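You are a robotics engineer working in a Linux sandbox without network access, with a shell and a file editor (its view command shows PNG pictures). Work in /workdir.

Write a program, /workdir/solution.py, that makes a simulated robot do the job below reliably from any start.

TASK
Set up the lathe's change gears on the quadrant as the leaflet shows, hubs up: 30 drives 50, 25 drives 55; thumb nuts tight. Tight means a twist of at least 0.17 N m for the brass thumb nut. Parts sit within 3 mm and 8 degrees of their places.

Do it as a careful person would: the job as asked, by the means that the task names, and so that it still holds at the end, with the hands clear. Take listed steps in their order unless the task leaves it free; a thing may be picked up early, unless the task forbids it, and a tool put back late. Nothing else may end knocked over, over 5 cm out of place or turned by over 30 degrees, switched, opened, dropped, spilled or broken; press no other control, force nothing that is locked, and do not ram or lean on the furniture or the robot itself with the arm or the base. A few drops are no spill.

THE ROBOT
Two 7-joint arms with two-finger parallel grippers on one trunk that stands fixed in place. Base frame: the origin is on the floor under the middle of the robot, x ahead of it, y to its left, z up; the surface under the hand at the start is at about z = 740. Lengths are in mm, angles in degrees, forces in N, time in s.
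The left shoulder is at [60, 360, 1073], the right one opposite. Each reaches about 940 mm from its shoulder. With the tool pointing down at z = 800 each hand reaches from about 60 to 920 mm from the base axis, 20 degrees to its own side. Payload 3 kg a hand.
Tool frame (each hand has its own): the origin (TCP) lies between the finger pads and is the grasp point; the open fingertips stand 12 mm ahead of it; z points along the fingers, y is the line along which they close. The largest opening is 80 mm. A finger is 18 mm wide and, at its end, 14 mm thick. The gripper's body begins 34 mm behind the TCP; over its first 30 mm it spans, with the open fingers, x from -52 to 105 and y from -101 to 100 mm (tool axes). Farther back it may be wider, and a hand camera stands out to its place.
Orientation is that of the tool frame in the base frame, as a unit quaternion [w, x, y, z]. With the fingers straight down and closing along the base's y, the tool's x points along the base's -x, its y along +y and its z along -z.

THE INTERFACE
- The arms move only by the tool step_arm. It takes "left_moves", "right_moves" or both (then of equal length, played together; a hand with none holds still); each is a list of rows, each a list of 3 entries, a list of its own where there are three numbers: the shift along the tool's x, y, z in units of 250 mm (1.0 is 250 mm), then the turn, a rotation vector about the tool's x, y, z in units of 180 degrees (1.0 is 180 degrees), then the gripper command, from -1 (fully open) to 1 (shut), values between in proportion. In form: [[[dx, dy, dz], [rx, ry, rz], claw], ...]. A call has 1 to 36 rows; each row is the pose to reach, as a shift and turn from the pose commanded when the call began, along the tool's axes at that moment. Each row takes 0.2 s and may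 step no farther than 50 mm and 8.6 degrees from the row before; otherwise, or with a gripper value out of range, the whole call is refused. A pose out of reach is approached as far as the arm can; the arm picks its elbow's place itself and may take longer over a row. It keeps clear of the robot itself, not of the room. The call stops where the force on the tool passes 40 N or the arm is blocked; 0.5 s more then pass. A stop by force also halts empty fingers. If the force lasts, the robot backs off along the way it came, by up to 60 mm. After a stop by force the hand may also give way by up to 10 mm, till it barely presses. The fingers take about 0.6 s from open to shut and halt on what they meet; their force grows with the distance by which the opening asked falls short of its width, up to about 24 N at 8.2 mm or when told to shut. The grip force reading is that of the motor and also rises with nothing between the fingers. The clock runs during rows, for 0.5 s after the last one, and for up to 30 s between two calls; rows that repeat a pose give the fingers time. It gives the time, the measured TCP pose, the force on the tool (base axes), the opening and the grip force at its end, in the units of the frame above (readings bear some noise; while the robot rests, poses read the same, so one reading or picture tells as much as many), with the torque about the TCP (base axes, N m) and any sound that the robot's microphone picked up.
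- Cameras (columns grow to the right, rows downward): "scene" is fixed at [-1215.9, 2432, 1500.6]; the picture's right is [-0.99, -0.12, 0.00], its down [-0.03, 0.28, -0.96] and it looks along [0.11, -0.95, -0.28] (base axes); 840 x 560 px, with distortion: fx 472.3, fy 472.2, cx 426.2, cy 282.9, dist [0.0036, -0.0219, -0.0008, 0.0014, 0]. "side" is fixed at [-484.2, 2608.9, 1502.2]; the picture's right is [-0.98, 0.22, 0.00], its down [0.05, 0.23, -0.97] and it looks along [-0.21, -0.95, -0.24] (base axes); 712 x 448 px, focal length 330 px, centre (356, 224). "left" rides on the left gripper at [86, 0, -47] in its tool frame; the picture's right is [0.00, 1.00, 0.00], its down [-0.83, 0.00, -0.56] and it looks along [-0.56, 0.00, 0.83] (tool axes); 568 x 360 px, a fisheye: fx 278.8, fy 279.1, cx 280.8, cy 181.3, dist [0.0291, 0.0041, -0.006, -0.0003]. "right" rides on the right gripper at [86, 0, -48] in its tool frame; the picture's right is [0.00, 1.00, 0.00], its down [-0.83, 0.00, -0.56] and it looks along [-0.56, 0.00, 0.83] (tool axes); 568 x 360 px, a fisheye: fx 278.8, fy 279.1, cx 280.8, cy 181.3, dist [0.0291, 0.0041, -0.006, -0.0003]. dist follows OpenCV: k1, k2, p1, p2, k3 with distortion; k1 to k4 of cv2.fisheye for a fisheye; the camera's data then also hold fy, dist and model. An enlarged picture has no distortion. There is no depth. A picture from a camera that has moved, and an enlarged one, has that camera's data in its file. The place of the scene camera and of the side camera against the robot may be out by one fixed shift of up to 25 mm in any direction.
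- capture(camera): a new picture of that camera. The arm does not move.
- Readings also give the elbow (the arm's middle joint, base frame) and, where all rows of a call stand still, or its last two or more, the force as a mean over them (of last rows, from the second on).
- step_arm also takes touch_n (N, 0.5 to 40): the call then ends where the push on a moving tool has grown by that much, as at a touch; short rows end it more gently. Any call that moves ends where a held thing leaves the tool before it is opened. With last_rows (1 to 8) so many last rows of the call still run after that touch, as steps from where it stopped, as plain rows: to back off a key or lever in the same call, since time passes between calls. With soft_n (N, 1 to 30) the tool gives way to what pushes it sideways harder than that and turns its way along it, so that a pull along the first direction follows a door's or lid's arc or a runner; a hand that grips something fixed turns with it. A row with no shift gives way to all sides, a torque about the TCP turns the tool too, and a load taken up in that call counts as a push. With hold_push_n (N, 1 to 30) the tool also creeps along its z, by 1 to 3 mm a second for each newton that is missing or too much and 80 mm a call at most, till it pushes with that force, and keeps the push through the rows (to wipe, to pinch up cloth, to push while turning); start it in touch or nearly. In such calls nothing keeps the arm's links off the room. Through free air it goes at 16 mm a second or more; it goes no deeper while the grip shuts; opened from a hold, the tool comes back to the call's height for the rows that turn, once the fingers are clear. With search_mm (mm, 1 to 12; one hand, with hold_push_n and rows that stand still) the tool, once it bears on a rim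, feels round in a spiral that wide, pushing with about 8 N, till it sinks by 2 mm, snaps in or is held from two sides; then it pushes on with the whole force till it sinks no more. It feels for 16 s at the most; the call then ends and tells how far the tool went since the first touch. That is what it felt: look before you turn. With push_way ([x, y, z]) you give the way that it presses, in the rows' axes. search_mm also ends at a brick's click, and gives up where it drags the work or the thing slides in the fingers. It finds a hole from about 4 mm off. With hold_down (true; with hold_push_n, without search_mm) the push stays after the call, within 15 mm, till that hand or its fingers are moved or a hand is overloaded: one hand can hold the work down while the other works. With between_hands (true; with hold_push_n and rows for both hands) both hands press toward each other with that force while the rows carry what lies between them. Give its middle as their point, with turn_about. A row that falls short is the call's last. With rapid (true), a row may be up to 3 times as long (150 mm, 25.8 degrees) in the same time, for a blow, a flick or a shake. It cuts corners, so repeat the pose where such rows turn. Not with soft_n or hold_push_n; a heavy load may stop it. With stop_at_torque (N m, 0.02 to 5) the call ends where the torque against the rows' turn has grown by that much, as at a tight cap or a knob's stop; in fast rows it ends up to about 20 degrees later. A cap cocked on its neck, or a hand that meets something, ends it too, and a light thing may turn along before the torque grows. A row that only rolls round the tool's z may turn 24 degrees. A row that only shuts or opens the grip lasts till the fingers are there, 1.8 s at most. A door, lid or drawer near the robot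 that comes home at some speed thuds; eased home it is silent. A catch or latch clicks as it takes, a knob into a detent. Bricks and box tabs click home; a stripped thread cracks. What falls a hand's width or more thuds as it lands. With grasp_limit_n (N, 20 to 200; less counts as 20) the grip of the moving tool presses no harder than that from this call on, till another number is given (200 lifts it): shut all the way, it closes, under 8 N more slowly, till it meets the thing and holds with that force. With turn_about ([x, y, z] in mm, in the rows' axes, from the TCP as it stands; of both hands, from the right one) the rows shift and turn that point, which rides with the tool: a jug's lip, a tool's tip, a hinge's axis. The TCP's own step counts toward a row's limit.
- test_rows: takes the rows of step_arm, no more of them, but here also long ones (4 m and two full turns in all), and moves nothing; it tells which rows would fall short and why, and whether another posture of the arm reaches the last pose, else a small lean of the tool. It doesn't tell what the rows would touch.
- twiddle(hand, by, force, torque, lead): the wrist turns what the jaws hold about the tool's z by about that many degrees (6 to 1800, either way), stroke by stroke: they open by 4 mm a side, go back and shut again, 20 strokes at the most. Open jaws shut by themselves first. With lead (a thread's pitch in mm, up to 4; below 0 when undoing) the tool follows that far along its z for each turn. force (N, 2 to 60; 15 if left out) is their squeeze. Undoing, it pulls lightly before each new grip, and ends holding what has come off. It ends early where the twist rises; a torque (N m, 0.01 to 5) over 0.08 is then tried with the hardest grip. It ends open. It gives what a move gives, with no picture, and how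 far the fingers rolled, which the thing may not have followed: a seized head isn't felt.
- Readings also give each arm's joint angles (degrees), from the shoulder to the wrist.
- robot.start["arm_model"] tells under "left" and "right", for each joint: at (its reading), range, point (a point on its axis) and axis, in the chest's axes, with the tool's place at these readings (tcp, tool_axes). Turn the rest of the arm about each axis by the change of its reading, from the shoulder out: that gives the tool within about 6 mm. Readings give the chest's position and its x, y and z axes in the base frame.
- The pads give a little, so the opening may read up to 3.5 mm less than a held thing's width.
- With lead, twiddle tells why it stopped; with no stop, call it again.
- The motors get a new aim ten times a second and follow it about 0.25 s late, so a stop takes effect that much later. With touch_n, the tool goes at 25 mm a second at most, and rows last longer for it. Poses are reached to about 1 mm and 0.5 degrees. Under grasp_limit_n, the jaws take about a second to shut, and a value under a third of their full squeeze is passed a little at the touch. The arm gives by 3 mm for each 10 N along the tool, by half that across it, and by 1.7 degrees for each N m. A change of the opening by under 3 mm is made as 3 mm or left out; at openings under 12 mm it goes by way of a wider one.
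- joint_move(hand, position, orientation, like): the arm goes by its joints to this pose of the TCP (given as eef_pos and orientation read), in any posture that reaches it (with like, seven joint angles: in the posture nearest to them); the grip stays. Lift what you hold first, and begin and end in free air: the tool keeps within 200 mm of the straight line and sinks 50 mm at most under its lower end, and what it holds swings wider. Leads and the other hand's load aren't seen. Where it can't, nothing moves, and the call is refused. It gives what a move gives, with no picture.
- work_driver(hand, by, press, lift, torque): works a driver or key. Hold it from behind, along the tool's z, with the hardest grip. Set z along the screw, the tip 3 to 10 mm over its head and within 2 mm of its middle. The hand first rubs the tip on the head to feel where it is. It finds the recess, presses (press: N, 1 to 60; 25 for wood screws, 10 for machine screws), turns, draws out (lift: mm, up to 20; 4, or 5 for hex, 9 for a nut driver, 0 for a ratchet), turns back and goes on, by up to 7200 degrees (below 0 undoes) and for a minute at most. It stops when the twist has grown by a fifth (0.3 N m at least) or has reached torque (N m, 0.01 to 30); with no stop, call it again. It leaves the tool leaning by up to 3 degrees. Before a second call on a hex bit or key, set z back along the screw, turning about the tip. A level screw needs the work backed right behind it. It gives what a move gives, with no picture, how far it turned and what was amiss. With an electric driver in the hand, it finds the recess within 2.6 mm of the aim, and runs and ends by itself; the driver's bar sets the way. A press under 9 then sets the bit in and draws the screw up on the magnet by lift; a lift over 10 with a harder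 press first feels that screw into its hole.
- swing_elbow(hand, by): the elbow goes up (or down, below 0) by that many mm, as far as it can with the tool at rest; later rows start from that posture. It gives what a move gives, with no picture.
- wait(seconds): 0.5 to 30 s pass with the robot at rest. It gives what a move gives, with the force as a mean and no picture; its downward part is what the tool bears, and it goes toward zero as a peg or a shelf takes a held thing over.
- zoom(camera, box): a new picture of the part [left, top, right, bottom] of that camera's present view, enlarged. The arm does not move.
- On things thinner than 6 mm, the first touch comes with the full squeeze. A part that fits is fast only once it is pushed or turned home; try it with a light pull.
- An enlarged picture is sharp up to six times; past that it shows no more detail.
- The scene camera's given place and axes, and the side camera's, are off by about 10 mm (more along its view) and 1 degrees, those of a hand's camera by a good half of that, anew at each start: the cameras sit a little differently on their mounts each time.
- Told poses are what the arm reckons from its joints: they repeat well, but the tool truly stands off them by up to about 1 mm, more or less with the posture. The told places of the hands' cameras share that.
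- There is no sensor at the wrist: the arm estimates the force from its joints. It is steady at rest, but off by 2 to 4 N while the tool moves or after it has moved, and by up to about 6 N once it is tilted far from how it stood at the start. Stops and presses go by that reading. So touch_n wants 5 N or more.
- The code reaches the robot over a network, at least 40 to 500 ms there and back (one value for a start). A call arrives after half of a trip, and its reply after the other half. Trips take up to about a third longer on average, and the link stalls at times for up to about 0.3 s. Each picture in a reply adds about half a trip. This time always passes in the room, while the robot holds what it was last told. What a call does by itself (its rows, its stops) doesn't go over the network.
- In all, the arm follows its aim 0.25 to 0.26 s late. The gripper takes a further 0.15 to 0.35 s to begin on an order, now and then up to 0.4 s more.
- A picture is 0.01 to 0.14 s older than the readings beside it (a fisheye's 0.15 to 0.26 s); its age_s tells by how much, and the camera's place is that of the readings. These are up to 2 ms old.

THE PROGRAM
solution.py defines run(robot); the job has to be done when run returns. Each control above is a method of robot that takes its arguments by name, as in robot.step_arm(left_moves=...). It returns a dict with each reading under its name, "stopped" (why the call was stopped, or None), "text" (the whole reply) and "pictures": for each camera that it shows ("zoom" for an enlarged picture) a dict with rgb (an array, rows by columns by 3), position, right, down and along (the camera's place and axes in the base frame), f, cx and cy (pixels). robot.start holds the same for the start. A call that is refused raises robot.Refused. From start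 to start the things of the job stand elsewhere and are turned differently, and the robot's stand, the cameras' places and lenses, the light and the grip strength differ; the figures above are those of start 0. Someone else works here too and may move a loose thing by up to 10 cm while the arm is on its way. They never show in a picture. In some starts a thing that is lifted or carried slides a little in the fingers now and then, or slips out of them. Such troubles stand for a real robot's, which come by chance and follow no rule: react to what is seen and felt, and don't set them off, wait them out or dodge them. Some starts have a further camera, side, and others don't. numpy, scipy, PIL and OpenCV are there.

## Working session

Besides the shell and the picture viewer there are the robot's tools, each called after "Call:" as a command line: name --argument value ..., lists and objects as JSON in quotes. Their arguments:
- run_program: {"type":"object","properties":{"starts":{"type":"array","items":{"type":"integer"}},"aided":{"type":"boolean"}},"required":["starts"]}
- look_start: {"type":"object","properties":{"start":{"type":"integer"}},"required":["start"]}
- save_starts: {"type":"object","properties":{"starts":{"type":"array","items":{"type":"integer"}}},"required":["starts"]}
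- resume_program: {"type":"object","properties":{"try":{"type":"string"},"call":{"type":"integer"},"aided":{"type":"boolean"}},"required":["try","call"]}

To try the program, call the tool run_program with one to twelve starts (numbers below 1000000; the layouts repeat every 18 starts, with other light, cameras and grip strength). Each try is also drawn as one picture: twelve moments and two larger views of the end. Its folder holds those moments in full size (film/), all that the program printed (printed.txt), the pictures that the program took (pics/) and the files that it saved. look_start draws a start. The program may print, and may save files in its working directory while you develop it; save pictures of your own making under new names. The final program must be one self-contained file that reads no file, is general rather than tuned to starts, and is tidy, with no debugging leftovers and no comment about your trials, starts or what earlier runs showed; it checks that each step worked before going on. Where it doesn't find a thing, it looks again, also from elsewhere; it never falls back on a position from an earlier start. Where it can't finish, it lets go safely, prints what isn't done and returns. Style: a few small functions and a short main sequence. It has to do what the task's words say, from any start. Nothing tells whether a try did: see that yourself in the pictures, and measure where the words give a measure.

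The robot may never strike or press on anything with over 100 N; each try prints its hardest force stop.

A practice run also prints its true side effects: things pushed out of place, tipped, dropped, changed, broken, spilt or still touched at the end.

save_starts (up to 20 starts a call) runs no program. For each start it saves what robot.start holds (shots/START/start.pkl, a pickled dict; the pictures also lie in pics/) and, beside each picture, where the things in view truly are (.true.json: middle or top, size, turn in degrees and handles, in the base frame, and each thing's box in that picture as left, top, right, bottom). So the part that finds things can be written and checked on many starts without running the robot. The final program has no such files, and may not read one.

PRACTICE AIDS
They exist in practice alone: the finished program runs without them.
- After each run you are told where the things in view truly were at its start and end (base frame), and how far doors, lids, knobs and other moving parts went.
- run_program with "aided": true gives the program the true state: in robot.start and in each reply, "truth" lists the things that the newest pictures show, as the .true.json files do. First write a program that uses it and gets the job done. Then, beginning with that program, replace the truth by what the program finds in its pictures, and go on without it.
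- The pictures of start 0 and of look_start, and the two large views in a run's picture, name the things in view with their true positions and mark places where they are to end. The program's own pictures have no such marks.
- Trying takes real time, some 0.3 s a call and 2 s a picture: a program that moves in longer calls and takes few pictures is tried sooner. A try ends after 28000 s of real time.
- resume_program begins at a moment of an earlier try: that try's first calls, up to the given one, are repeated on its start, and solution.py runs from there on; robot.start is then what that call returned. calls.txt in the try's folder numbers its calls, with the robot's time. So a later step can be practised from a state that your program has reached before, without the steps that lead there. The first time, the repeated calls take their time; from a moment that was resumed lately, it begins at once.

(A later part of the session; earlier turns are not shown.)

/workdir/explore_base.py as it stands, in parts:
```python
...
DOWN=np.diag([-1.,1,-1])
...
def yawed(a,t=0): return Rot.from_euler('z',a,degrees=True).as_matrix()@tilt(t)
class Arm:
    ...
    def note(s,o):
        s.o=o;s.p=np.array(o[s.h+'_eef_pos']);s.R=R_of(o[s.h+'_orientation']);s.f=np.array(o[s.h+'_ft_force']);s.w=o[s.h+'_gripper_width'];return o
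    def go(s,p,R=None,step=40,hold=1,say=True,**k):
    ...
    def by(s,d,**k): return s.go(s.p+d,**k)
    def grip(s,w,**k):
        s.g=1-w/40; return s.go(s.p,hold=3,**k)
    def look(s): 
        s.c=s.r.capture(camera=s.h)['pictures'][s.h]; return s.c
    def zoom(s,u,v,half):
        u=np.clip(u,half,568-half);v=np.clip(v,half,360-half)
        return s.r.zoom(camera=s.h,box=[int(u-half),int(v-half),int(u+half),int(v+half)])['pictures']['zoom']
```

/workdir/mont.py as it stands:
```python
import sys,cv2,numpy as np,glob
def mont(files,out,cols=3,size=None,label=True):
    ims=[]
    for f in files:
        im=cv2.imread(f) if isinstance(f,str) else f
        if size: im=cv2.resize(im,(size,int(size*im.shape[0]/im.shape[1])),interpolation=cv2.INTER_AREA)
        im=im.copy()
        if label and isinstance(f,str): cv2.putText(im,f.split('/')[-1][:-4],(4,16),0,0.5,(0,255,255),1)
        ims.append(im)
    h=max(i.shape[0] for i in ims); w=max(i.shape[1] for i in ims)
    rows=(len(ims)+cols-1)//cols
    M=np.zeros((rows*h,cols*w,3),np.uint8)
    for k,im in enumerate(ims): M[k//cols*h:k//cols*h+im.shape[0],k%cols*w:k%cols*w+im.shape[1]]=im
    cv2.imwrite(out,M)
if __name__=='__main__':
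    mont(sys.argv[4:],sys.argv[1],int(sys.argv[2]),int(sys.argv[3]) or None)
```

Call:
run_program --starts '[0]'

```text
start 0: the program ran to its end; ended at 38 s after 45 calls; force stops 0; side effects: gears is still touched; picture: runs/006_start0/film.png
truly, at the start (base frame, mm): twenty five tooth gear middle [733.0, -126.0, 757.0], turned -99.0 degrees; thirty tooth gear middle [792.0, 234.0, 757.0], turned -170.0 degrees; fifty tooth gear middle [828.0, 331.0, 757.0], turned 65.0 degrees; fifty five tooth gear middle [790.0, -195.0, 757.0], turned -90.0 degrees; bronze spacer middle [620.0, 348.0, 757.0], turned 19.0 degrees; bronze spacer middle [821.0, 137.0, 757.0], turned -170.0 degrees; black stud washer middle [635.0, 260.0, 759.0], turned -90.0 degrees; black stud washer middle [635.0, 200.0, 759.0], turned -90.0 degrees; black stud washer middle [635.0, 140.0, 759.0], turned -90.0 degrees; brass thumb nut middle [549.0, -104.0, 746.0], turned 71.0 degrees; brass thumb nut middle [592.0, -213.0, 755.0], turned 150.0 degrees; brass thumb nut middle [657.0, -138.0, 755.0], turned -105.0 degrees; gear quadrant middle [740.0, 55.0, 790.0], turned -90.0 degrees; forty tooth gear middle [695.0, -195.0, 757.0], turned -90.0 degrees; gear kit board middle [720.0, 55.0, 751.0], turned -90.0 degrees; yellow duster middle [728.0, 525.0, 766.0], its own corners [[703.0, 480.0, 741.0], [618.0, 539.0, 744.0], [763.0, 518.0, 810.0], [779.0, 438.0, 747.0]], 19% lying open
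truly, at the end (base frame, mm): twenty five tooth gear middle [733.0, -126.0, 757.0], turned -99.0 degrees; thirty tooth gear middle [733.0, 101.0, 789.0], turned -168.0 degrees; fifty tooth gear middle [828.0, 331.0, 757.0], turned 65.0 degrees; fifty five tooth gear middle [789.0, -195.0, 757.0], turned -90.0 degrees; bronze spacer middle [620.0, 348.0, 757.0], turned 19.0 degrees; bronze spacer middle [821.0, 137.0, 757.0], turned -170.0 degrees; black stud washer middle [635.0, 260.0, 759.0], turned -90.0 degrees; black stud washer middle [635.0, 200.0, 759.0], turned -90.0 degrees; black stud washer middle [635.0, 140.0, 759.0], turned -90.0 degrees; brass thumb nut middle [549.0, -104.0, 746.0], turned 71.0 degrees; brass thumb nut middle [592.0, -213.0, 755.0], turned 150.0 degrees; brass thumb nut middle [657.0, -138.0, 755.0], turned -105.0 degrees; gear quadrant middle [740.0, 55.0, 790.0], turned -90.0 degrees; gear kit board middle [720.0, 55.0, 751.0], turned -90.0 degrees; gear leaflet middle [977.0, 18.0, 873.0], turned -90.0 degrees; forty tooth gear middle [695.0, -195.0, 757.0], turned -90.0 degrees
 1.1] rel [ 86.7    1.47 -47.  ]
left [792.8 233.4 850.3] -> [792.8 234.1 850.1] rot err [0. 0. 0.] F [0.8 0.6 0.9] w 80.0 0.1  []
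   cam [706.1 235.4 897.4] [ 563.6    1.5 -826. ] [  -1.6 1000.     0.8] rel [ 86.7    1.47 -47.3 ]
left [792.8 234.4 850.1] -> [792.7 234.  850.1] rot err [0. 0. 0.] F [0.6 0.5 0.7] w 80.0 0.1  []
   cam [706.1 235.4 897.3] [ 563.5    1.5 -826.1] [  -1.5 1000.     0.8] rel [ 86.6    1.57 -47.2 ]
left [792.7 233.7 850.1] -> [792.7 234.  850.1] rot err [0. 0. 0.] F [0.5 0.6 0.9] w 80.0 0.0  []
   cam [706.1 235.4 897.4] [ 563.5    1.5 -826.1] [  -1.5 1000.     0.9] rel [ 86.6    1.57 -47.3 ]
left [792.7 233.  850.1] -> [792.9 232.9 850.2] rot err [0. 0. 0.] F [0.9 1.  1.4] w 80.0 0.0  []
   cam [706.1 234.3 897.2] [ 563.4    2.1 -826.1] [  -2.  1000.     1.2] rel [ 86.8    1.57 -47.  ]
left [792.9 233.9 850.2] -> [792.5 234.1 850.2] rot err [0. 0. 0.] F [0.8 1.2 1.7] w 80.0 0.0  []
   cam [706.2 235.3 897.3] [ 564.     2.  -825.8] [  -2.2 1000.     0.9] rel [ 86.3    1.37 -47.1 ]
left [792 234 850] -> [792.5 234.  850.1] rot err [0.   0.   0.11] F [1.  1.  1.3] w 80.0 0.1  []
left [792 234 850] -> [791.5 234.  850.2] rot err [ 0.    0.   -0.46] F [0.  0.8 1.4] w 80.0 0.0  []
left [792 234 850] -> [791.5 233.9 850.1] rot err [0.   0.   0.11] F [-0.1  0.8  1.5] w 80.0 0.1  []
left [791.5 233.9 850.1] -> [791.7 233.9 850. ] rot err [ 0.   -0.11 -0.  ] F [0.5 0.5 2.2] w 35.5 0.1  []
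left [792 234 790] -> [792.2 234.1 789.4] rot err [ 0.   -0.11  0.11] F [0.  0.6 0.2] w 35.5 0.1  []
left [792.  234.  770.5] -> [792.1 233.9 770.7] rot err [ 0.   -0.11  0.11] F [ 0.8 -0.4  0.8] w 35.5 0.0  []
left [792.1 233.9 770.7] -> [792.1 233.9 771.2] rot err [-0.11  0.34 -0.  ] F [0.3 0.4 1.3] w 22.0 24.4  []
left [792.1 233.9 791.2] -> [791.8 233.8 790.7] rot err [0. 0. 0.] F [ 1.2 -0.1  0.1] w 22.0 24.3  []
left [792 234 870] -> [791.9 233.9 869.7] rot err [ 0.   -0.11  0.11] F [-0.1  0.6  0.8] w 22.0 24.5  []
left [733.  100.4 870. ] -> [732.2  99.9 870.6] rot err [-0.11  0.23 -0.34] F [1.2 0.7 1.6] w 22.0 23.7  []
left [733.  100.4 860. ] -> [733.5 101.1 858.9] rot err [ 0.   -0.23  0.11] F [-0.3  0.   0.4] w 22.0 24.2  []
left [733.  100.4 860. ] -> [732.8  99.9 860.4] rot err [ 0.   -0.34  0.11] F [-0.1 -0.3  0. ] w 22.0 24.2  []
left [732.8  99.9 798.4] -> [733.  100.2 802.9] rot err [0. 0. 0.] F [ 0.1 -0.5  1.4] w 22.0 24.2 stopped in row 14 (left hand): the force on the tool changed by as much as  []
[733.  100.2 802.9] [-0.1 -0.8  1.1]
```

```bash
cd /workdir; head -24 runs/006_start0/printed.txt | cut -c1-150; ls runs/006_start0/pics | tail -12 | tr '\n' ' '; python3 mont.py my/c.png 3 0 $(ls runs/006_start0/pics/*.png | tail -5)
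```

```text
left [792 234 850] -> [791.6 233.7 849.9] rot err [0.   0.   0.11] F [0.7 0.  1.3] w 80.0 0.0  []
   cam [705.2 235.2 897.2] [ 563.7    1.9 -825.9] [  -1.8 1000.     1.2] rel [ 86.4    1.67 -47.3 ]
[791.5 233.9 850.2]
   cam [705.1 235.2 897.3] [ 563.7    1.9 -825.9] [  -1.8 1000.     1.1] rel [ 86.4    1.47 -47.1 ]
[791.5 233.9 850.2]
   cam [705.1 235.2 897.2] [ 563.7    1.9 -825.9] [  -1.8 1000.     1.2] rel [ 86.4    1.47 -47.  ]
left [791.8 233.9 850.2] -> [792.7 233.1 850.1] rot err [0. 0. 0.] F [0.4 0.9 1. ] w 80.0 0.2  []
   cam [706.1 234.4 897.3] [ 563.6    2.  -826.1] [  -1.8 1000.     1.1] rel [ 86.6    1.47 -47.2 ]
left [793.  233.1 850.1] -> [792.8 233.1 850.3] rot err [0. 0. 0.] F [0.5 0.7 1.2] w 80.0 0.1  []
   cam [706.1 234.4 897.4] [ 563.7    1.9 -826. ] [  -1.9 1000.     1.1] rel [ 86.7    1.47 -47.1 ]
left [793.1 233.1 850.3] -> [792.8 233.1 850.3] rot err [0. 0. 0.] F [0.5 0.9 0.9] w 80.0 0.1  []
   cam [706.1 234.4 897.3] [ 563.7    2.  -826. ] [  -1.9 1000.     1.1] rel [ 86.7    1.47 -47.  ]
left [792.5 233.1 850.3] -> [792.8 233.1 850.3] rot err [0. 0. 0.] F [0.6 0.9 0.7] w 80.0 0.0  []
   cam [706.1 234.4 897.3] [ 563.7    1.9 -826. ] [  -1.9 1000.     1.1] rel [ 86.7    1.47 -47.  ]
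left [792.5 233.1 850.3] -> [792.8 233.1 850.3] rot err [0. 0. 0.] F [0.4 0.8 1. ] w 80.0 0.1  []
   cam [706.1 234.4 897.3] [ 563.7    1.9 -826. ] [  -1.8 1000.     1.1] rel [ 86.7    1.47 -47.  ]
left [792.8 233.4 850.3] -> [792.8 234.1 850.1] rot err [0. 0. 0.] F [0.8 0.6 0.9] w 80.0 0.1  []
   cam [706.1 235.4 897.4] [ 563.6    1.5 -826. ] [  -1.6 1000.     0.8] rel [ 86.7    1.47 -47.3 ]
left [792.8 234.4 850.1] -> [792.7 234.  850.1] rot err [0. 0. 0.] F [0.6 0.5 0.7] w 80.0 0.1  []
   cam [706.1 235.4 897.3] [ 563.5    1.5 -826.1] [  -1.5 1000.     0.8] rel [ 86.6    1.57 -47.2 ]
left [792.7 233.7 850.1] -> [792.7 234.  850.1] rot err [0. 0. 0.] F [0.5 0.6 0.9] w 80.0 0.0  []
   cam [706.1 235.4 897.4] [ 563.5    1.5 -826.1] [  -1.5 1000.     0.9] rel [ 86.6    1.57 -47.3 ]
left [792.7 233.  850.1] -> [792.9 232.9 850.2] rot err [0. 0. 0.] F [0.9 1.  1.4] w 80.0 0.0  []
   cam [706.1 234.3 897.2] [ 563.4    2.1 -826.1] [  -2.  1000.     1.2] rel [ 86.8    1.57 -47.  ]
029_left.json 029_left.png 037_left.json 037_left.png 041_zoom.json 041_zoom.png 047_left.json 047_left.png 048_zoom.json 048_zoom.png 050_left.json 050_left.png 
```

View /workdir/my/c.png

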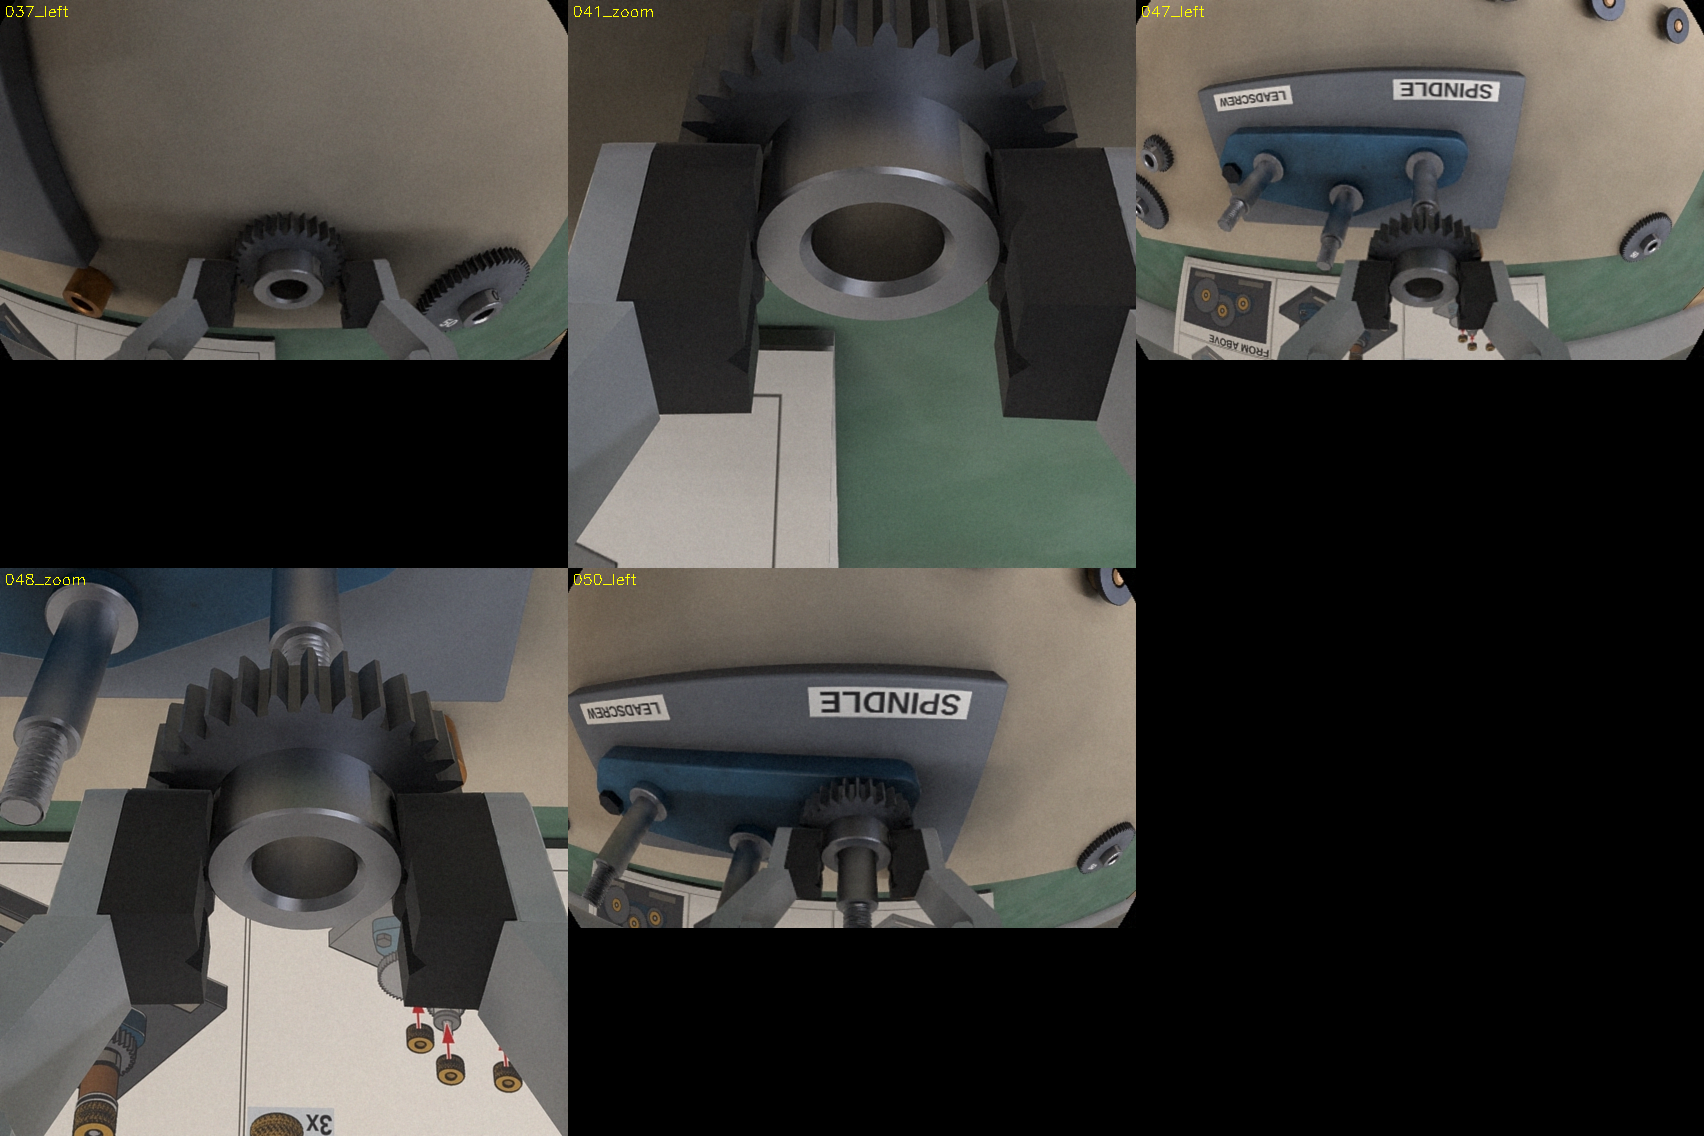

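```bash
cd /workdir; cp explore_base.py solution.py; cat >> solution.py <<'E'
def run(robot):
    L=Arm(robot,'left'); D=[]
    c=robot.start['pictures']['side']
    P=np.array([520,380,1150.])
    d=P-c['position']; a=np.degrees(np.arctan2(d[1],d[0]))
    print(a)
    L.grip(36)
    for yaw in (a+90,a+180,a):
        L.go(P,yawed(yaw))
        c=robot.start['pictures']['scene']
        for cam in ('side',):
            c=robot.start['pictures'][cam]
            X=P+[0,0,90]-c['position']; u=c['cx']+c['f']*(X@c['right'])/(X@c['along']); v=c['cy']+c['f']*(X@c['down'])/(X@c['along'])
            z=robot.zoom(camera=cam,box=[int(u-35),int(v-35),int(u+35),int(v+35)])['pictures']['zoom']
            D.append((L.p,L.R,z))
    Rr=Arm(robot,'right')
    L.go([520,200,1000],DOWN)
    Rr.go([520,-200,1100],yawed(90,-56))
    for yaw in (0,45,90,135,180,-45):
        L.go([520,200,1000],yawed(yaw))
        D.append((L.p,L.R,Rr.zoom(281,181,110)))
    L.grip(80); L.go([520,200,1000],yawed(90)); D.append((L.p,L.R,Rr.zoom(281,181,110)))
    pickle.dump(D,open('shape.pkl','wb'))
E
```

```text
(no output)
```

Call:
run_program --starts '[0]'

```text
start 0: the program ran to its end; ended at 34 s after 24 calls; force stops 0; side effects: none; picture: runs/007_start0/film.png
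truly, at the start (base frame, mm): twenty five tooth gear middle [733.0, -126.0, 757.0], turned -99.0 degrees; thirty tooth gear middle [792.0, 234.0, 757.0], turned -170.0 degrees; fifty tooth gear middle [828.0, 331.0, 757.0], turned 65.0 degrees; fifty five tooth gear middle [790.0, -195.0, 757.0], turned -90.0 degrees; bronze spacer middle [620.0, 348.0, 757.0], turned 19.0 degrees; bronze spacer middle [821.0, 137.0, 757.0], turned -170.0 degrees; black stud washer middle [635.0, 260.0, 759.0], turned -90.0 degrees; black stud washer middle [635.0, 200.0, 759.0], turned -90.0 degrees; black stud washer middle [635.0, 140.0, 759.0], turned -90.0 degrees; brass thumb nut middle [549.0, -104.0, 746.0], turned 71.0 degrees; brass thumb nut middle [592.0, -213.0, 755.0], turned 150.0 degrees; brass thumb nut middle [657.0, -138.0, 755.0], turned -105.0 degrees; gear quadrant middle [740.0, 55.0, 790.0], turned -90.0 degrees; forty tooth gear middle [695.0, -195.0, 757.0], turned -90.0 degrees; gear kit board middle [720.0, 55.0, 751.0], turned -90.0 degrees; yellow duster middle [728.0, 525.0, 766.0], its own corners [[703.0, 480.0, 741.0], [618.0, 539.0, 744.0], [763.0, 518.0, 810.0], [779.0, 438.0, 747.0]], 19% lying open
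truly, at the end (base frame, mm): twenty five tooth gear middle [733.0, -126.0, 757.0], turned -99.0 degrees; thirty tooth gear middle [792.0, 234.0, 757.0], turned -170.0 degrees; fifty tooth gear middle [828.0, 331.0, 757.0], turned 65.0 degrees; fifty five tooth gear middle [790.0, -195.0, 757.0], turned -90.0 degrees; bronze spacer middle [620.0, 348.0, 757.0], turned 19.0 degrees; bronze spacer middle [821.0, 137.0, 757.0], turned -170.0 degrees; black stud washer middle [635.0, 260.0, 759.0], turned -90.0 degrees; black stud washer middle [635.0, 200.0, 759.0], turned -90.0 degrees; black stud washer middle [635.0, 140.0, 759.0], turned -90.0 degrees; brass thumb nut middle [549.0, -104.0, 746.0], turned 71.0 degrees; brass thumb nut middle [592.0, -213.0, 755.0], turned 150.0 degrees; brass thumb nut middle [657.0, -138.0, 755.0], turned -105.0 degrees; gear kit board middle [720.0, 55.0, 751.0], turned -90.0 degrees; gear quadrant middle [740.0, 55.0, 790.0], turned -90.0 degrees; forty tooth gear middle [695.0, -195.0, 757.0], turned -90.0 degrees; yellow duster middle [728.0, 525.0, 766.0], its own corners [[703.0, 480.0, 741.0], [618.0, 539.0, 744.0], [763.0, 518.0, 810.0], [779.0, 438.0, 747.0]], 19% lying open
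-65.74671428090171
left [ 593.7  252.7 1079.4] -> [ 593.8  252.7 1079.5] rot err [0. 0. 0.] F [0. 0. 0.] w 35.5 0.0  []
left [ 520.  380. 1150.] -> [ 519.6  379.8 1149.8] rot err [-0.2  -0.16 -0.13] F [0.  0.8 1.5] w 35.5 0.0  []
left [ 520.  380. 1150.] -> [ 520.8  379.8 1149.8] rot err [0.06 0.1  0.15] F [0.8 0.3 0.6] w 35.5 0.0  []
left [ 520.  380. 1150.] -> [ 519.   380.4 1151.2] rot err [   0.15    0.23 -115.63] F [ 1.3 -0.1  0.5] w 35.5 0.1  ['left hand out of reach, approached as far as the arm can: row 9 (row 9: joint 2, 7 at its end (1 is at the shoulder); short by 0.0 mm and 6.0 degrees)']
left [ 520  200 1000] -> [520.9 199.7 999.2] rot err [0.   0.23 0.  ] F [0.5 0.4 1. ] w 35.5 0.0  []
right [ 520 -200 1100] -> [ 481.9 -206.4 1084.2] rot err [-18.67  18.29 -34.76] F [-0.1 -0.2  0.3] w 80.0 0.0 stopped in row 9 (right hand): the arm was blocked (forearm on something ou []
left [ 520  200 1000] -> [ 520.2  200.  1000. ] rot err [0.   0.23 0.  ] F [ 0.1  0.  -0.5] w 35.5 0.1  []
left [ 520  200 1000] -> [519.7 200.2 999.9] rot err [-0.19 -0.45 -0.08] F [0.6 0.4 0.4] w 35.5 0.0  []
left [ 520  200 1000] -> [ 520.5  199.2 1000.2] rot err [0.16 0.16 0.  ] F [-0.2 -0.2  1.2] w 35.5 0.2  []
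left [ 520  200 1000] -> [ 519.7  200.7 1000.3] rot err [ 0.17 -0.19  0.23] F [0.4 0.1 0.1] w 35.5 0.1  []
left [ 520  200 1000] -> [519.8 200.9 999.7] rot err [ -0.23   0.12 -28.96] F [1.1 0.4 1.3] w 35.5 0.0  ['left hand out of reach, approached as far as the arm can: row 3 (row 3: joint 2, 7 at its end (1 is at the shoulder); short by 1.0 mm and 7.0 degrees)']
left [ 520  200 1000] -> [519.5 201.9 999.5] rot err [  -0.43   -0.18 -163.96] F [ 0.6 -0.2  1.6] w 35.5 0.0  ['left hand out of reach, approached as far as the arm can: row 1 (row 1: joint 2, 7 at its end (1 is at the shoulder); short by 1.0 mm and 8.0 degrees)']
left [519.5 201.9 999.5] -> [519.5 201.8 999.6] rot err [-0.   -0.   -0.11] F [ 0.8 -0.2  1.4] w 80.0 0.1  []
left [ 520  200 1000] -> [ 520.3  200.6 1000.4] rot err [-0.24 -0.08  0.16] F [-0.3  0.4  1.2] w 80.0 0.0  []
```

```bash
cd /workdir; cat > /tmp/s.py <<'E'
import pickle,cv2,numpy as np,sys
sys.path.insert(0,'/workdir')
from mont import mont
D=pickle.load(open('runs/007_start0/shape.pkl','rb'))
ims=[]
for k,(p,R,z) in enumerate(D):
    im=z['rgb'][:,:,::-1].copy()
    def pr(P):
        X=p+R@np.array(P,float)-z['position'];return (int(z['cx']+z['f']*(X@z['right'])/(X@z['along'])),int(z['cy']+z['f']*(X@z['down'])/(X@z['along'])))
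    ims.append(im)
mont([ims[i] for i in (0,1,3,5,7,9)],'my/c.png',3)
E
python3 /tmp/s.py
```

```text
(no output)
```

View /workdir/my/c.png

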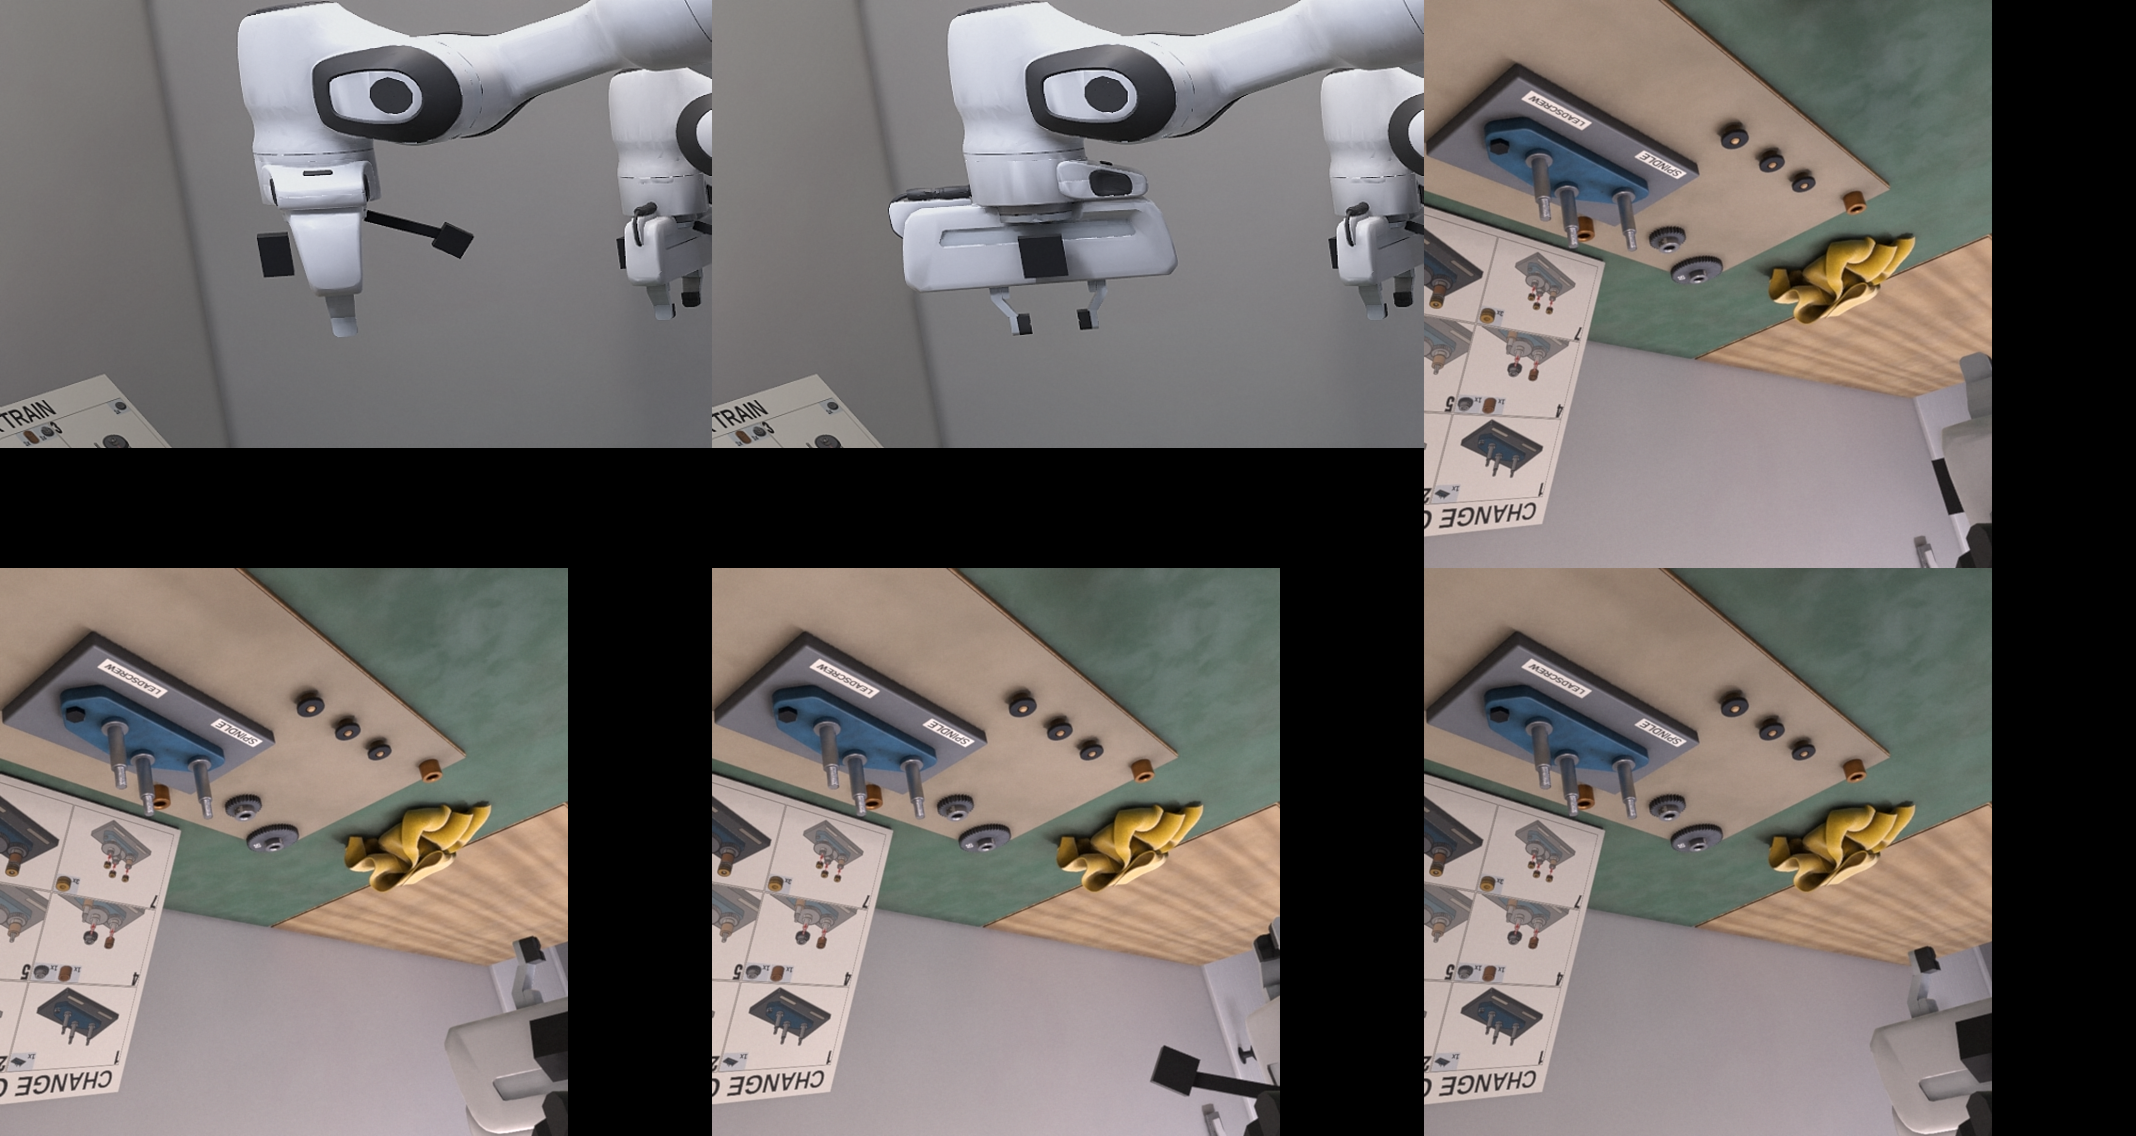

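```bash
cd /workdir; cat > /tmp/s.py <<'E'
import pickle,cv2,numpy as np,sys
sys.path.insert(0,'/workdir')
from mont import mont
D=pickle.load(open('runs/007_start0/shape.pkl','rb'))
ims=[]
for k,(p,R,z) in enumerate(D[:2]):
    a=np.arange(-125,125,.3);b=np.arange(-150,40,.3);A,B=np.meshgrid(a,b)
    P=p+A[...,None]*R[:,k]+B[...,None]*R[:,2]-z['position']
    u=z['cx']+z['f']*(P@z['right'])/(P@z['along']);v=z['cy']+z['f']*(P@z['down'])/(P@z['along'])
    tip=[(344,336),(1057-712,331)][k]
    X=p+R@[0,0,12]-z['position'];u+=tip[0]-(z['cx']+z['f']*(X@z['right'])/(X@z['along']));v+=tip[1]-(z['cy']+z['f']*(X@z['down'])/(X@z['along']))
    im=cv2.remap(z['rgb'][:,:,::-1].copy(),u.astype('f4'),v.astype('f4'),cv2.INTER_CUBIC)
    for t in range(-120,121,20): x=int((t+125)/.3);cv2.line(im,(x,0),(x,im.shape[0]),(0,255,255),1);cv2.putText(im,str(t),(x+2,im.shape[0]-5),0,.45,(0,255,255))
    for t in range(-140,21,20): y=int((t+150)/.3);cv2.line(im,(0,y),(im.shape[1],y),(0,255,255),1);cv2.putText(im,str(t),(2,y-2),0,.45,(0,255,255))
    ims.append(im)
mont(ims,'my/c.png',2)
E
python3 /tmp/s.py; grep -c . runs/007_start0/printed.txt
```

```text
15
```

View /workdir/my/c.png

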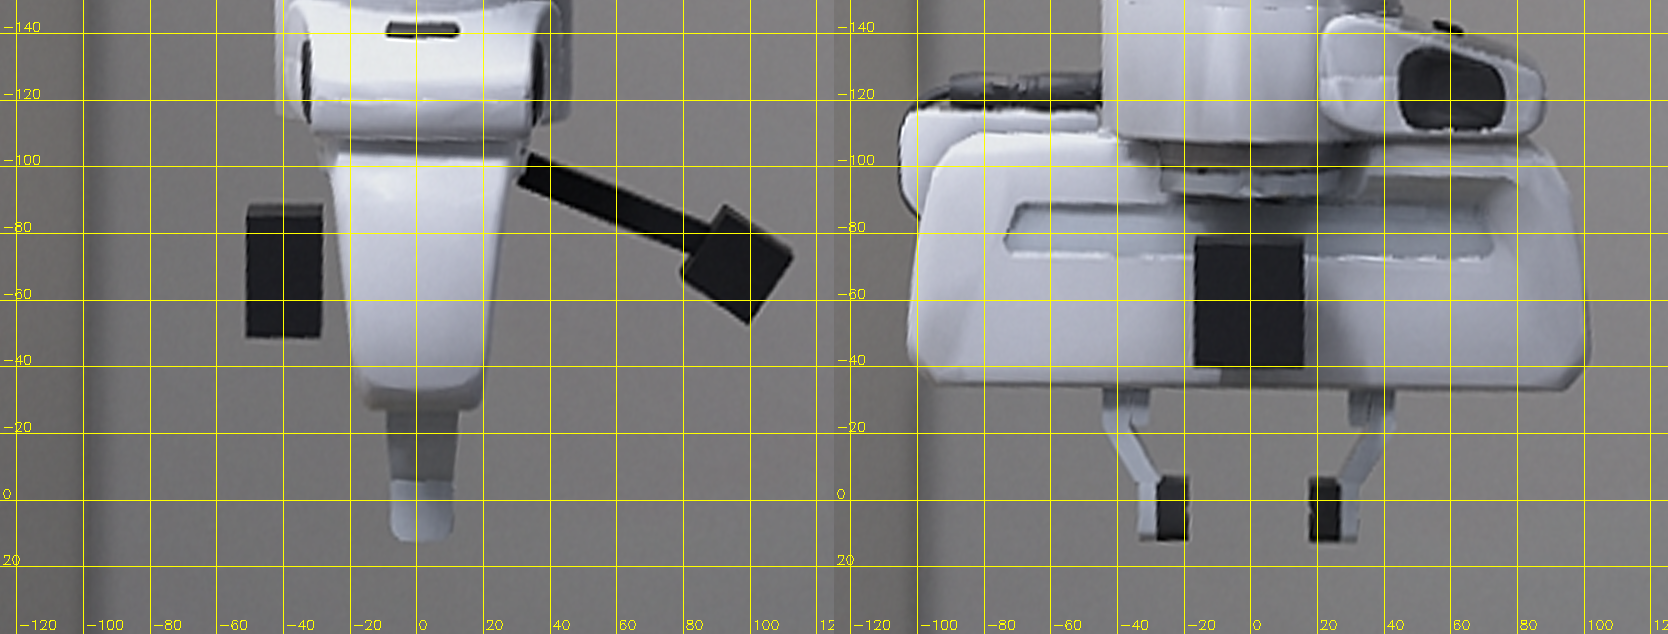

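```bash
cd /workdir; cp explore_base.py solution.py; cat >> solution.py <<'E'
S=np.array([733,100.4,0]);M=np.array([754.2,55.1,0]);Ls=np.array([733,9.6,0])
def pick(A,xy,z,R,w):
    p=np.array([*xy,0.])
    A.g=1-w/40
    A.go(p+[0,0,880],R,say=False);A.go(p+[0,0,z+25],R,say=False);A.go(p+[0,0,z],R,step=10)
    A.grip(0); A.by([0,0,15],step=8,say=False); A.go(p+[0,0,880],R,say=False)
def put(A,P,z,R,name):
    print('---',name)
    A.go(P+[0,0,880],R,say=False);A.go(P+[0,0,860],R)
    o=A.by([0,0,z-4-A.p[2]],touch_n=8,step=5); A.note(A.r.wait(seconds=.5)); print('  rest',A.p,A.f,'expected',z)
    A.look()
def away(A,w):
    A.grip(w); A.by([0,0,890-A.p[2]],say=False)
def run(robot):
    L=Arm(robot,'left'); R=Arm(robot,'right')
    pick(L,(792,234),770.5,DOWN,34); put(L,S,802.5,DOWN,'30'); away(L,32)
    pick(L,(620,348),768,DOWN,34); put(L,Ls,800,DOWN,'spacer'); away(L,32)
    pick(L,(828.5,331),770.5,DOWN,34); put(L,M,802.5,DOWN,'50')
    L.zoom(350,250,90)
    away(L,32); L.look(); L.zoom(310,130,60)
E
```

```text
(no output)
```

Call:
run_program --starts '[0]'

```text
start 0: the program ran to its end; ended at 64 s after 42 calls; force stops 0; side effects: none; picture: runs/008_start0/film.png
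truly, at the start (base frame, mm): twenty five tooth gear middle [733.0, -126.0, 757.0], turned -99.0 degrees; thirty tooth gear middle [792.0, 234.0, 757.0], turned -170.0 degrees; fifty tooth gear middle [828.0, 331.0, 757.0], turned 65.0 degrees; fifty five tooth gear middle [790.0, -195.0, 757.0], turned -90.0 degrees; bronze spacer middle [620.0, 348.0, 757.0], turned 19.0 degrees; bronze spacer middle [821.0, 137.0, 757.0], turned -170.0 degrees; black stud washer middle [635.0, 260.0, 759.0], turned -90.0 degrees; black stud washer middle [635.0, 200.0, 759.0], turned -90.0 degrees; black stud washer middle [635.0, 140.0, 759.0], turned -90.0 degrees; brass thumb nut middle [549.0, -104.0, 746.0], turned 71.0 degrees; brass thumb nut middle [592.0, -213.0, 755.0], turned 150.0 degrees; brass thumb nut middle [657.0, -138.0, 755.0], turned -105.0 degrees; gear quadrant middle [740.0, 55.0, 790.0], turned -90.0 degrees; forty tooth gear middle [695.0, -195.0, 757.0], turned -90.0 degrees; gear kit board middle [720.0, 55.0, 751.0], turned -90.0 degrees; yellow duster middle [728.0, 525.0, 766.0], its own corners [[703.0, 480.0, 741.0], [618.0, 539.0, 744.0], [763.0, 518.0, 810.0], [779.0, 438.0, 747.0]], 19% lying open
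truly, at the end (base frame, mm): twenty five tooth gear middle [733.0, -126.0, 757.0], turned -99.0 degrees; thirty tooth gear middle [792.0, 234.0, 757.0], turned -160.0 degrees; fifty tooth gear middle [754.0, 55.0, 789.0], turned 69.0 degrees; fifty five tooth gear middle [789.0, -195.0, 757.0], turned -90.0 degrees; bronze spacer middle [733.0, 10.0, 789.0], turned 18.0 degrees; bronze spacer middle [821.0, 137.0, 757.0], turned -170.0 degrees; black stud washer middle [635.0, 260.0, 759.0], turned -90.0 degrees; black stud washer middle [635.0, 200.0, 759.0], turned -90.0 degrees; black stud washer middle [635.0, 140.0, 759.0], turned -90.0 degrees; brass thumb nut middle [549.0, -104.0, 746.0], turned 71.0 degrees; brass thumb nut middle [592.0, -213.0, 755.0], turned 150.0 degrees; brass thumb nut middle [657.0, -138.0, 755.0], turned -105.0 degrees; gear quadrant middle [740.0, 55.0, 790.0], turned -90.0 degrees; gear kit board middle [720.0, 55.0, 751.0], turned -90.0 degrees; gear leaflet middle [977.0, 18.0, 873.0], turned -90.0 degrees; forty tooth gear middle [695.0, -195.0, 757.0], turned -90.0 degrees
left [792.  234.  770.5] -> [791.6 233.8 770.4] rot err [ 0.    0.11 -0.23] F [-0.6  0.6  0.8] w 33.5 0.0  []
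left [791.6 233.8 770.4] -> [791.7 233.9 770.3] rot err [ 0.12 -0.    0.57] F [-0.4  1.2  1.6] w 22.0 24.2  []
--- 30
left [733.  100.4 860. ] -> [733.2 101.3 859.8] rot err [-0.11  0.34  0.34] F [0.5 1.2 1.2] w 0.0 19.0  []
left [733.2 101.3 798.5] -> [733.2 100.8 843.4] rot err [ 0.11  0.   -0.  ] F [0.5 0.7 2.7] w 0.0 19.2 stopped in row 6 (left hand): the force on the tool changed by as much as w []
  rest [733.3 100.8 843.4] [0.6 0.4 2.4] expected 802.5
left [733.3 100.8 843.4] -> [732.8 100.9 843.4] rot err [0. 0. 0.] F [0.3 0.4 2. ] w 32.0 0.1  []
left [620. 348. 768.] -> [620.4 347.9 768.9] rot err [0.   0.   0.11] F [-0.1  0.6  1.3] w 35.0 0.1  []
left [620.4 347.9 768.9] -> [620.5 347.9 768.9] rot err [0. 0. 0.] F [0.2 0.4 1.4] w 20.8 23.9  []
--- spacer
left [733.    9.6 860. ] -> [731.7   9.3 860.5] rot err [ 0.   -0.11 -0.46] F [ 0.9 -1.6  1.5] w 20.8 23.4  []
left [731.7   9.3 796. ] -> [732.9   9.5 800.6] rot err [0. 0. 0.] F [-0.6 -0.1  3.2] w 20.8 24.1 stopped in row 14 (left hand): the force on the tool changed by as much as  []
  rest [732.9   9.4 800.6] [-0.7  0.   2.8] expected 800
left [732.9   9.4 800.6] -> [733.    9.5 800.6] rot err [0. 0. 0.] F [-0.5 -0.2  2.6] w 31.8 0.1  []
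left [828.5 331.  770.5] -> [828.7 330.7 770.5] rot err [-0.11 -0.11  0.11] F [0.8 0.5 1.1] w 34.8 0.0  []
left [828.7 330.7 770.5] -> [828.7 331.  770.6] rot err [0.46 0.12 0.  ] F [-0.2 -1.2  1.9] w 22.8 23.3  []
--- 50
left [754.2  55.1 860. ] -> [753.7  54.9 859.9] rot err [ 0.11  0.   -0.23] F [0.3 0.4 0.2] w 22.5 23.7  []
left [753.7  54.9 798.5] -> [754.9  55.1 802.9] rot err [-0.12 -0.23 -0.  ] F [-1.9  1.   5.6] w 22.5 23.5  []
  rest [754.9  55.  802.9] [-1.7  0.9  5.6] expected 802.5
left [754.9  55.  802.9] -> [754.9  55.  802.9] rot err [0.   0.11 0.  ] F [0.4 0.1 1. ] w 32.5 0.0  []
```

```bash
cd /workdir; head -12 runs/008_start0/calls.txt | tr '\n' ';'; python3 mont.py my/c.png 3 0 $(ls runs/008_start0/pics/*.png | tail -6)
sed -i 's/A.grip(0); A.by(\[0,0,15\],step=8,say=False); A.go(p+\[0,0,880\],R,say=False)/A.grip(0); A.by([0,0,15],step=8); A.go(p+[0,0,880],R)/; s/A.go(P+\[0,0,880\],R,say=False);A.go(P+\[0,0,860\],R)/A.go(P+[0,0,880],R);A.go(P+[0,0,860],R)/' solution.py
python3 - <<'E'
s=open('/workdir/solution.py').read()
i=s.index("    pick(L,(620,348)")
s=s[:i]
open('/workdir/solution.py','w').write(s)
E
```

```text
1 2.4 s step_arm;2 4.0 s step_arm;3 5.4 s step_arm;4 7.0 s step_arm;5 8.3 s step_arm;6 9.5 s step_arm;7 11.2 s step_arm;8 12.2 s step_arm;9 14.0 s step_arm;10 15.1 s wait;11 15.2 s capture;12 17.1 s step_arm;
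```

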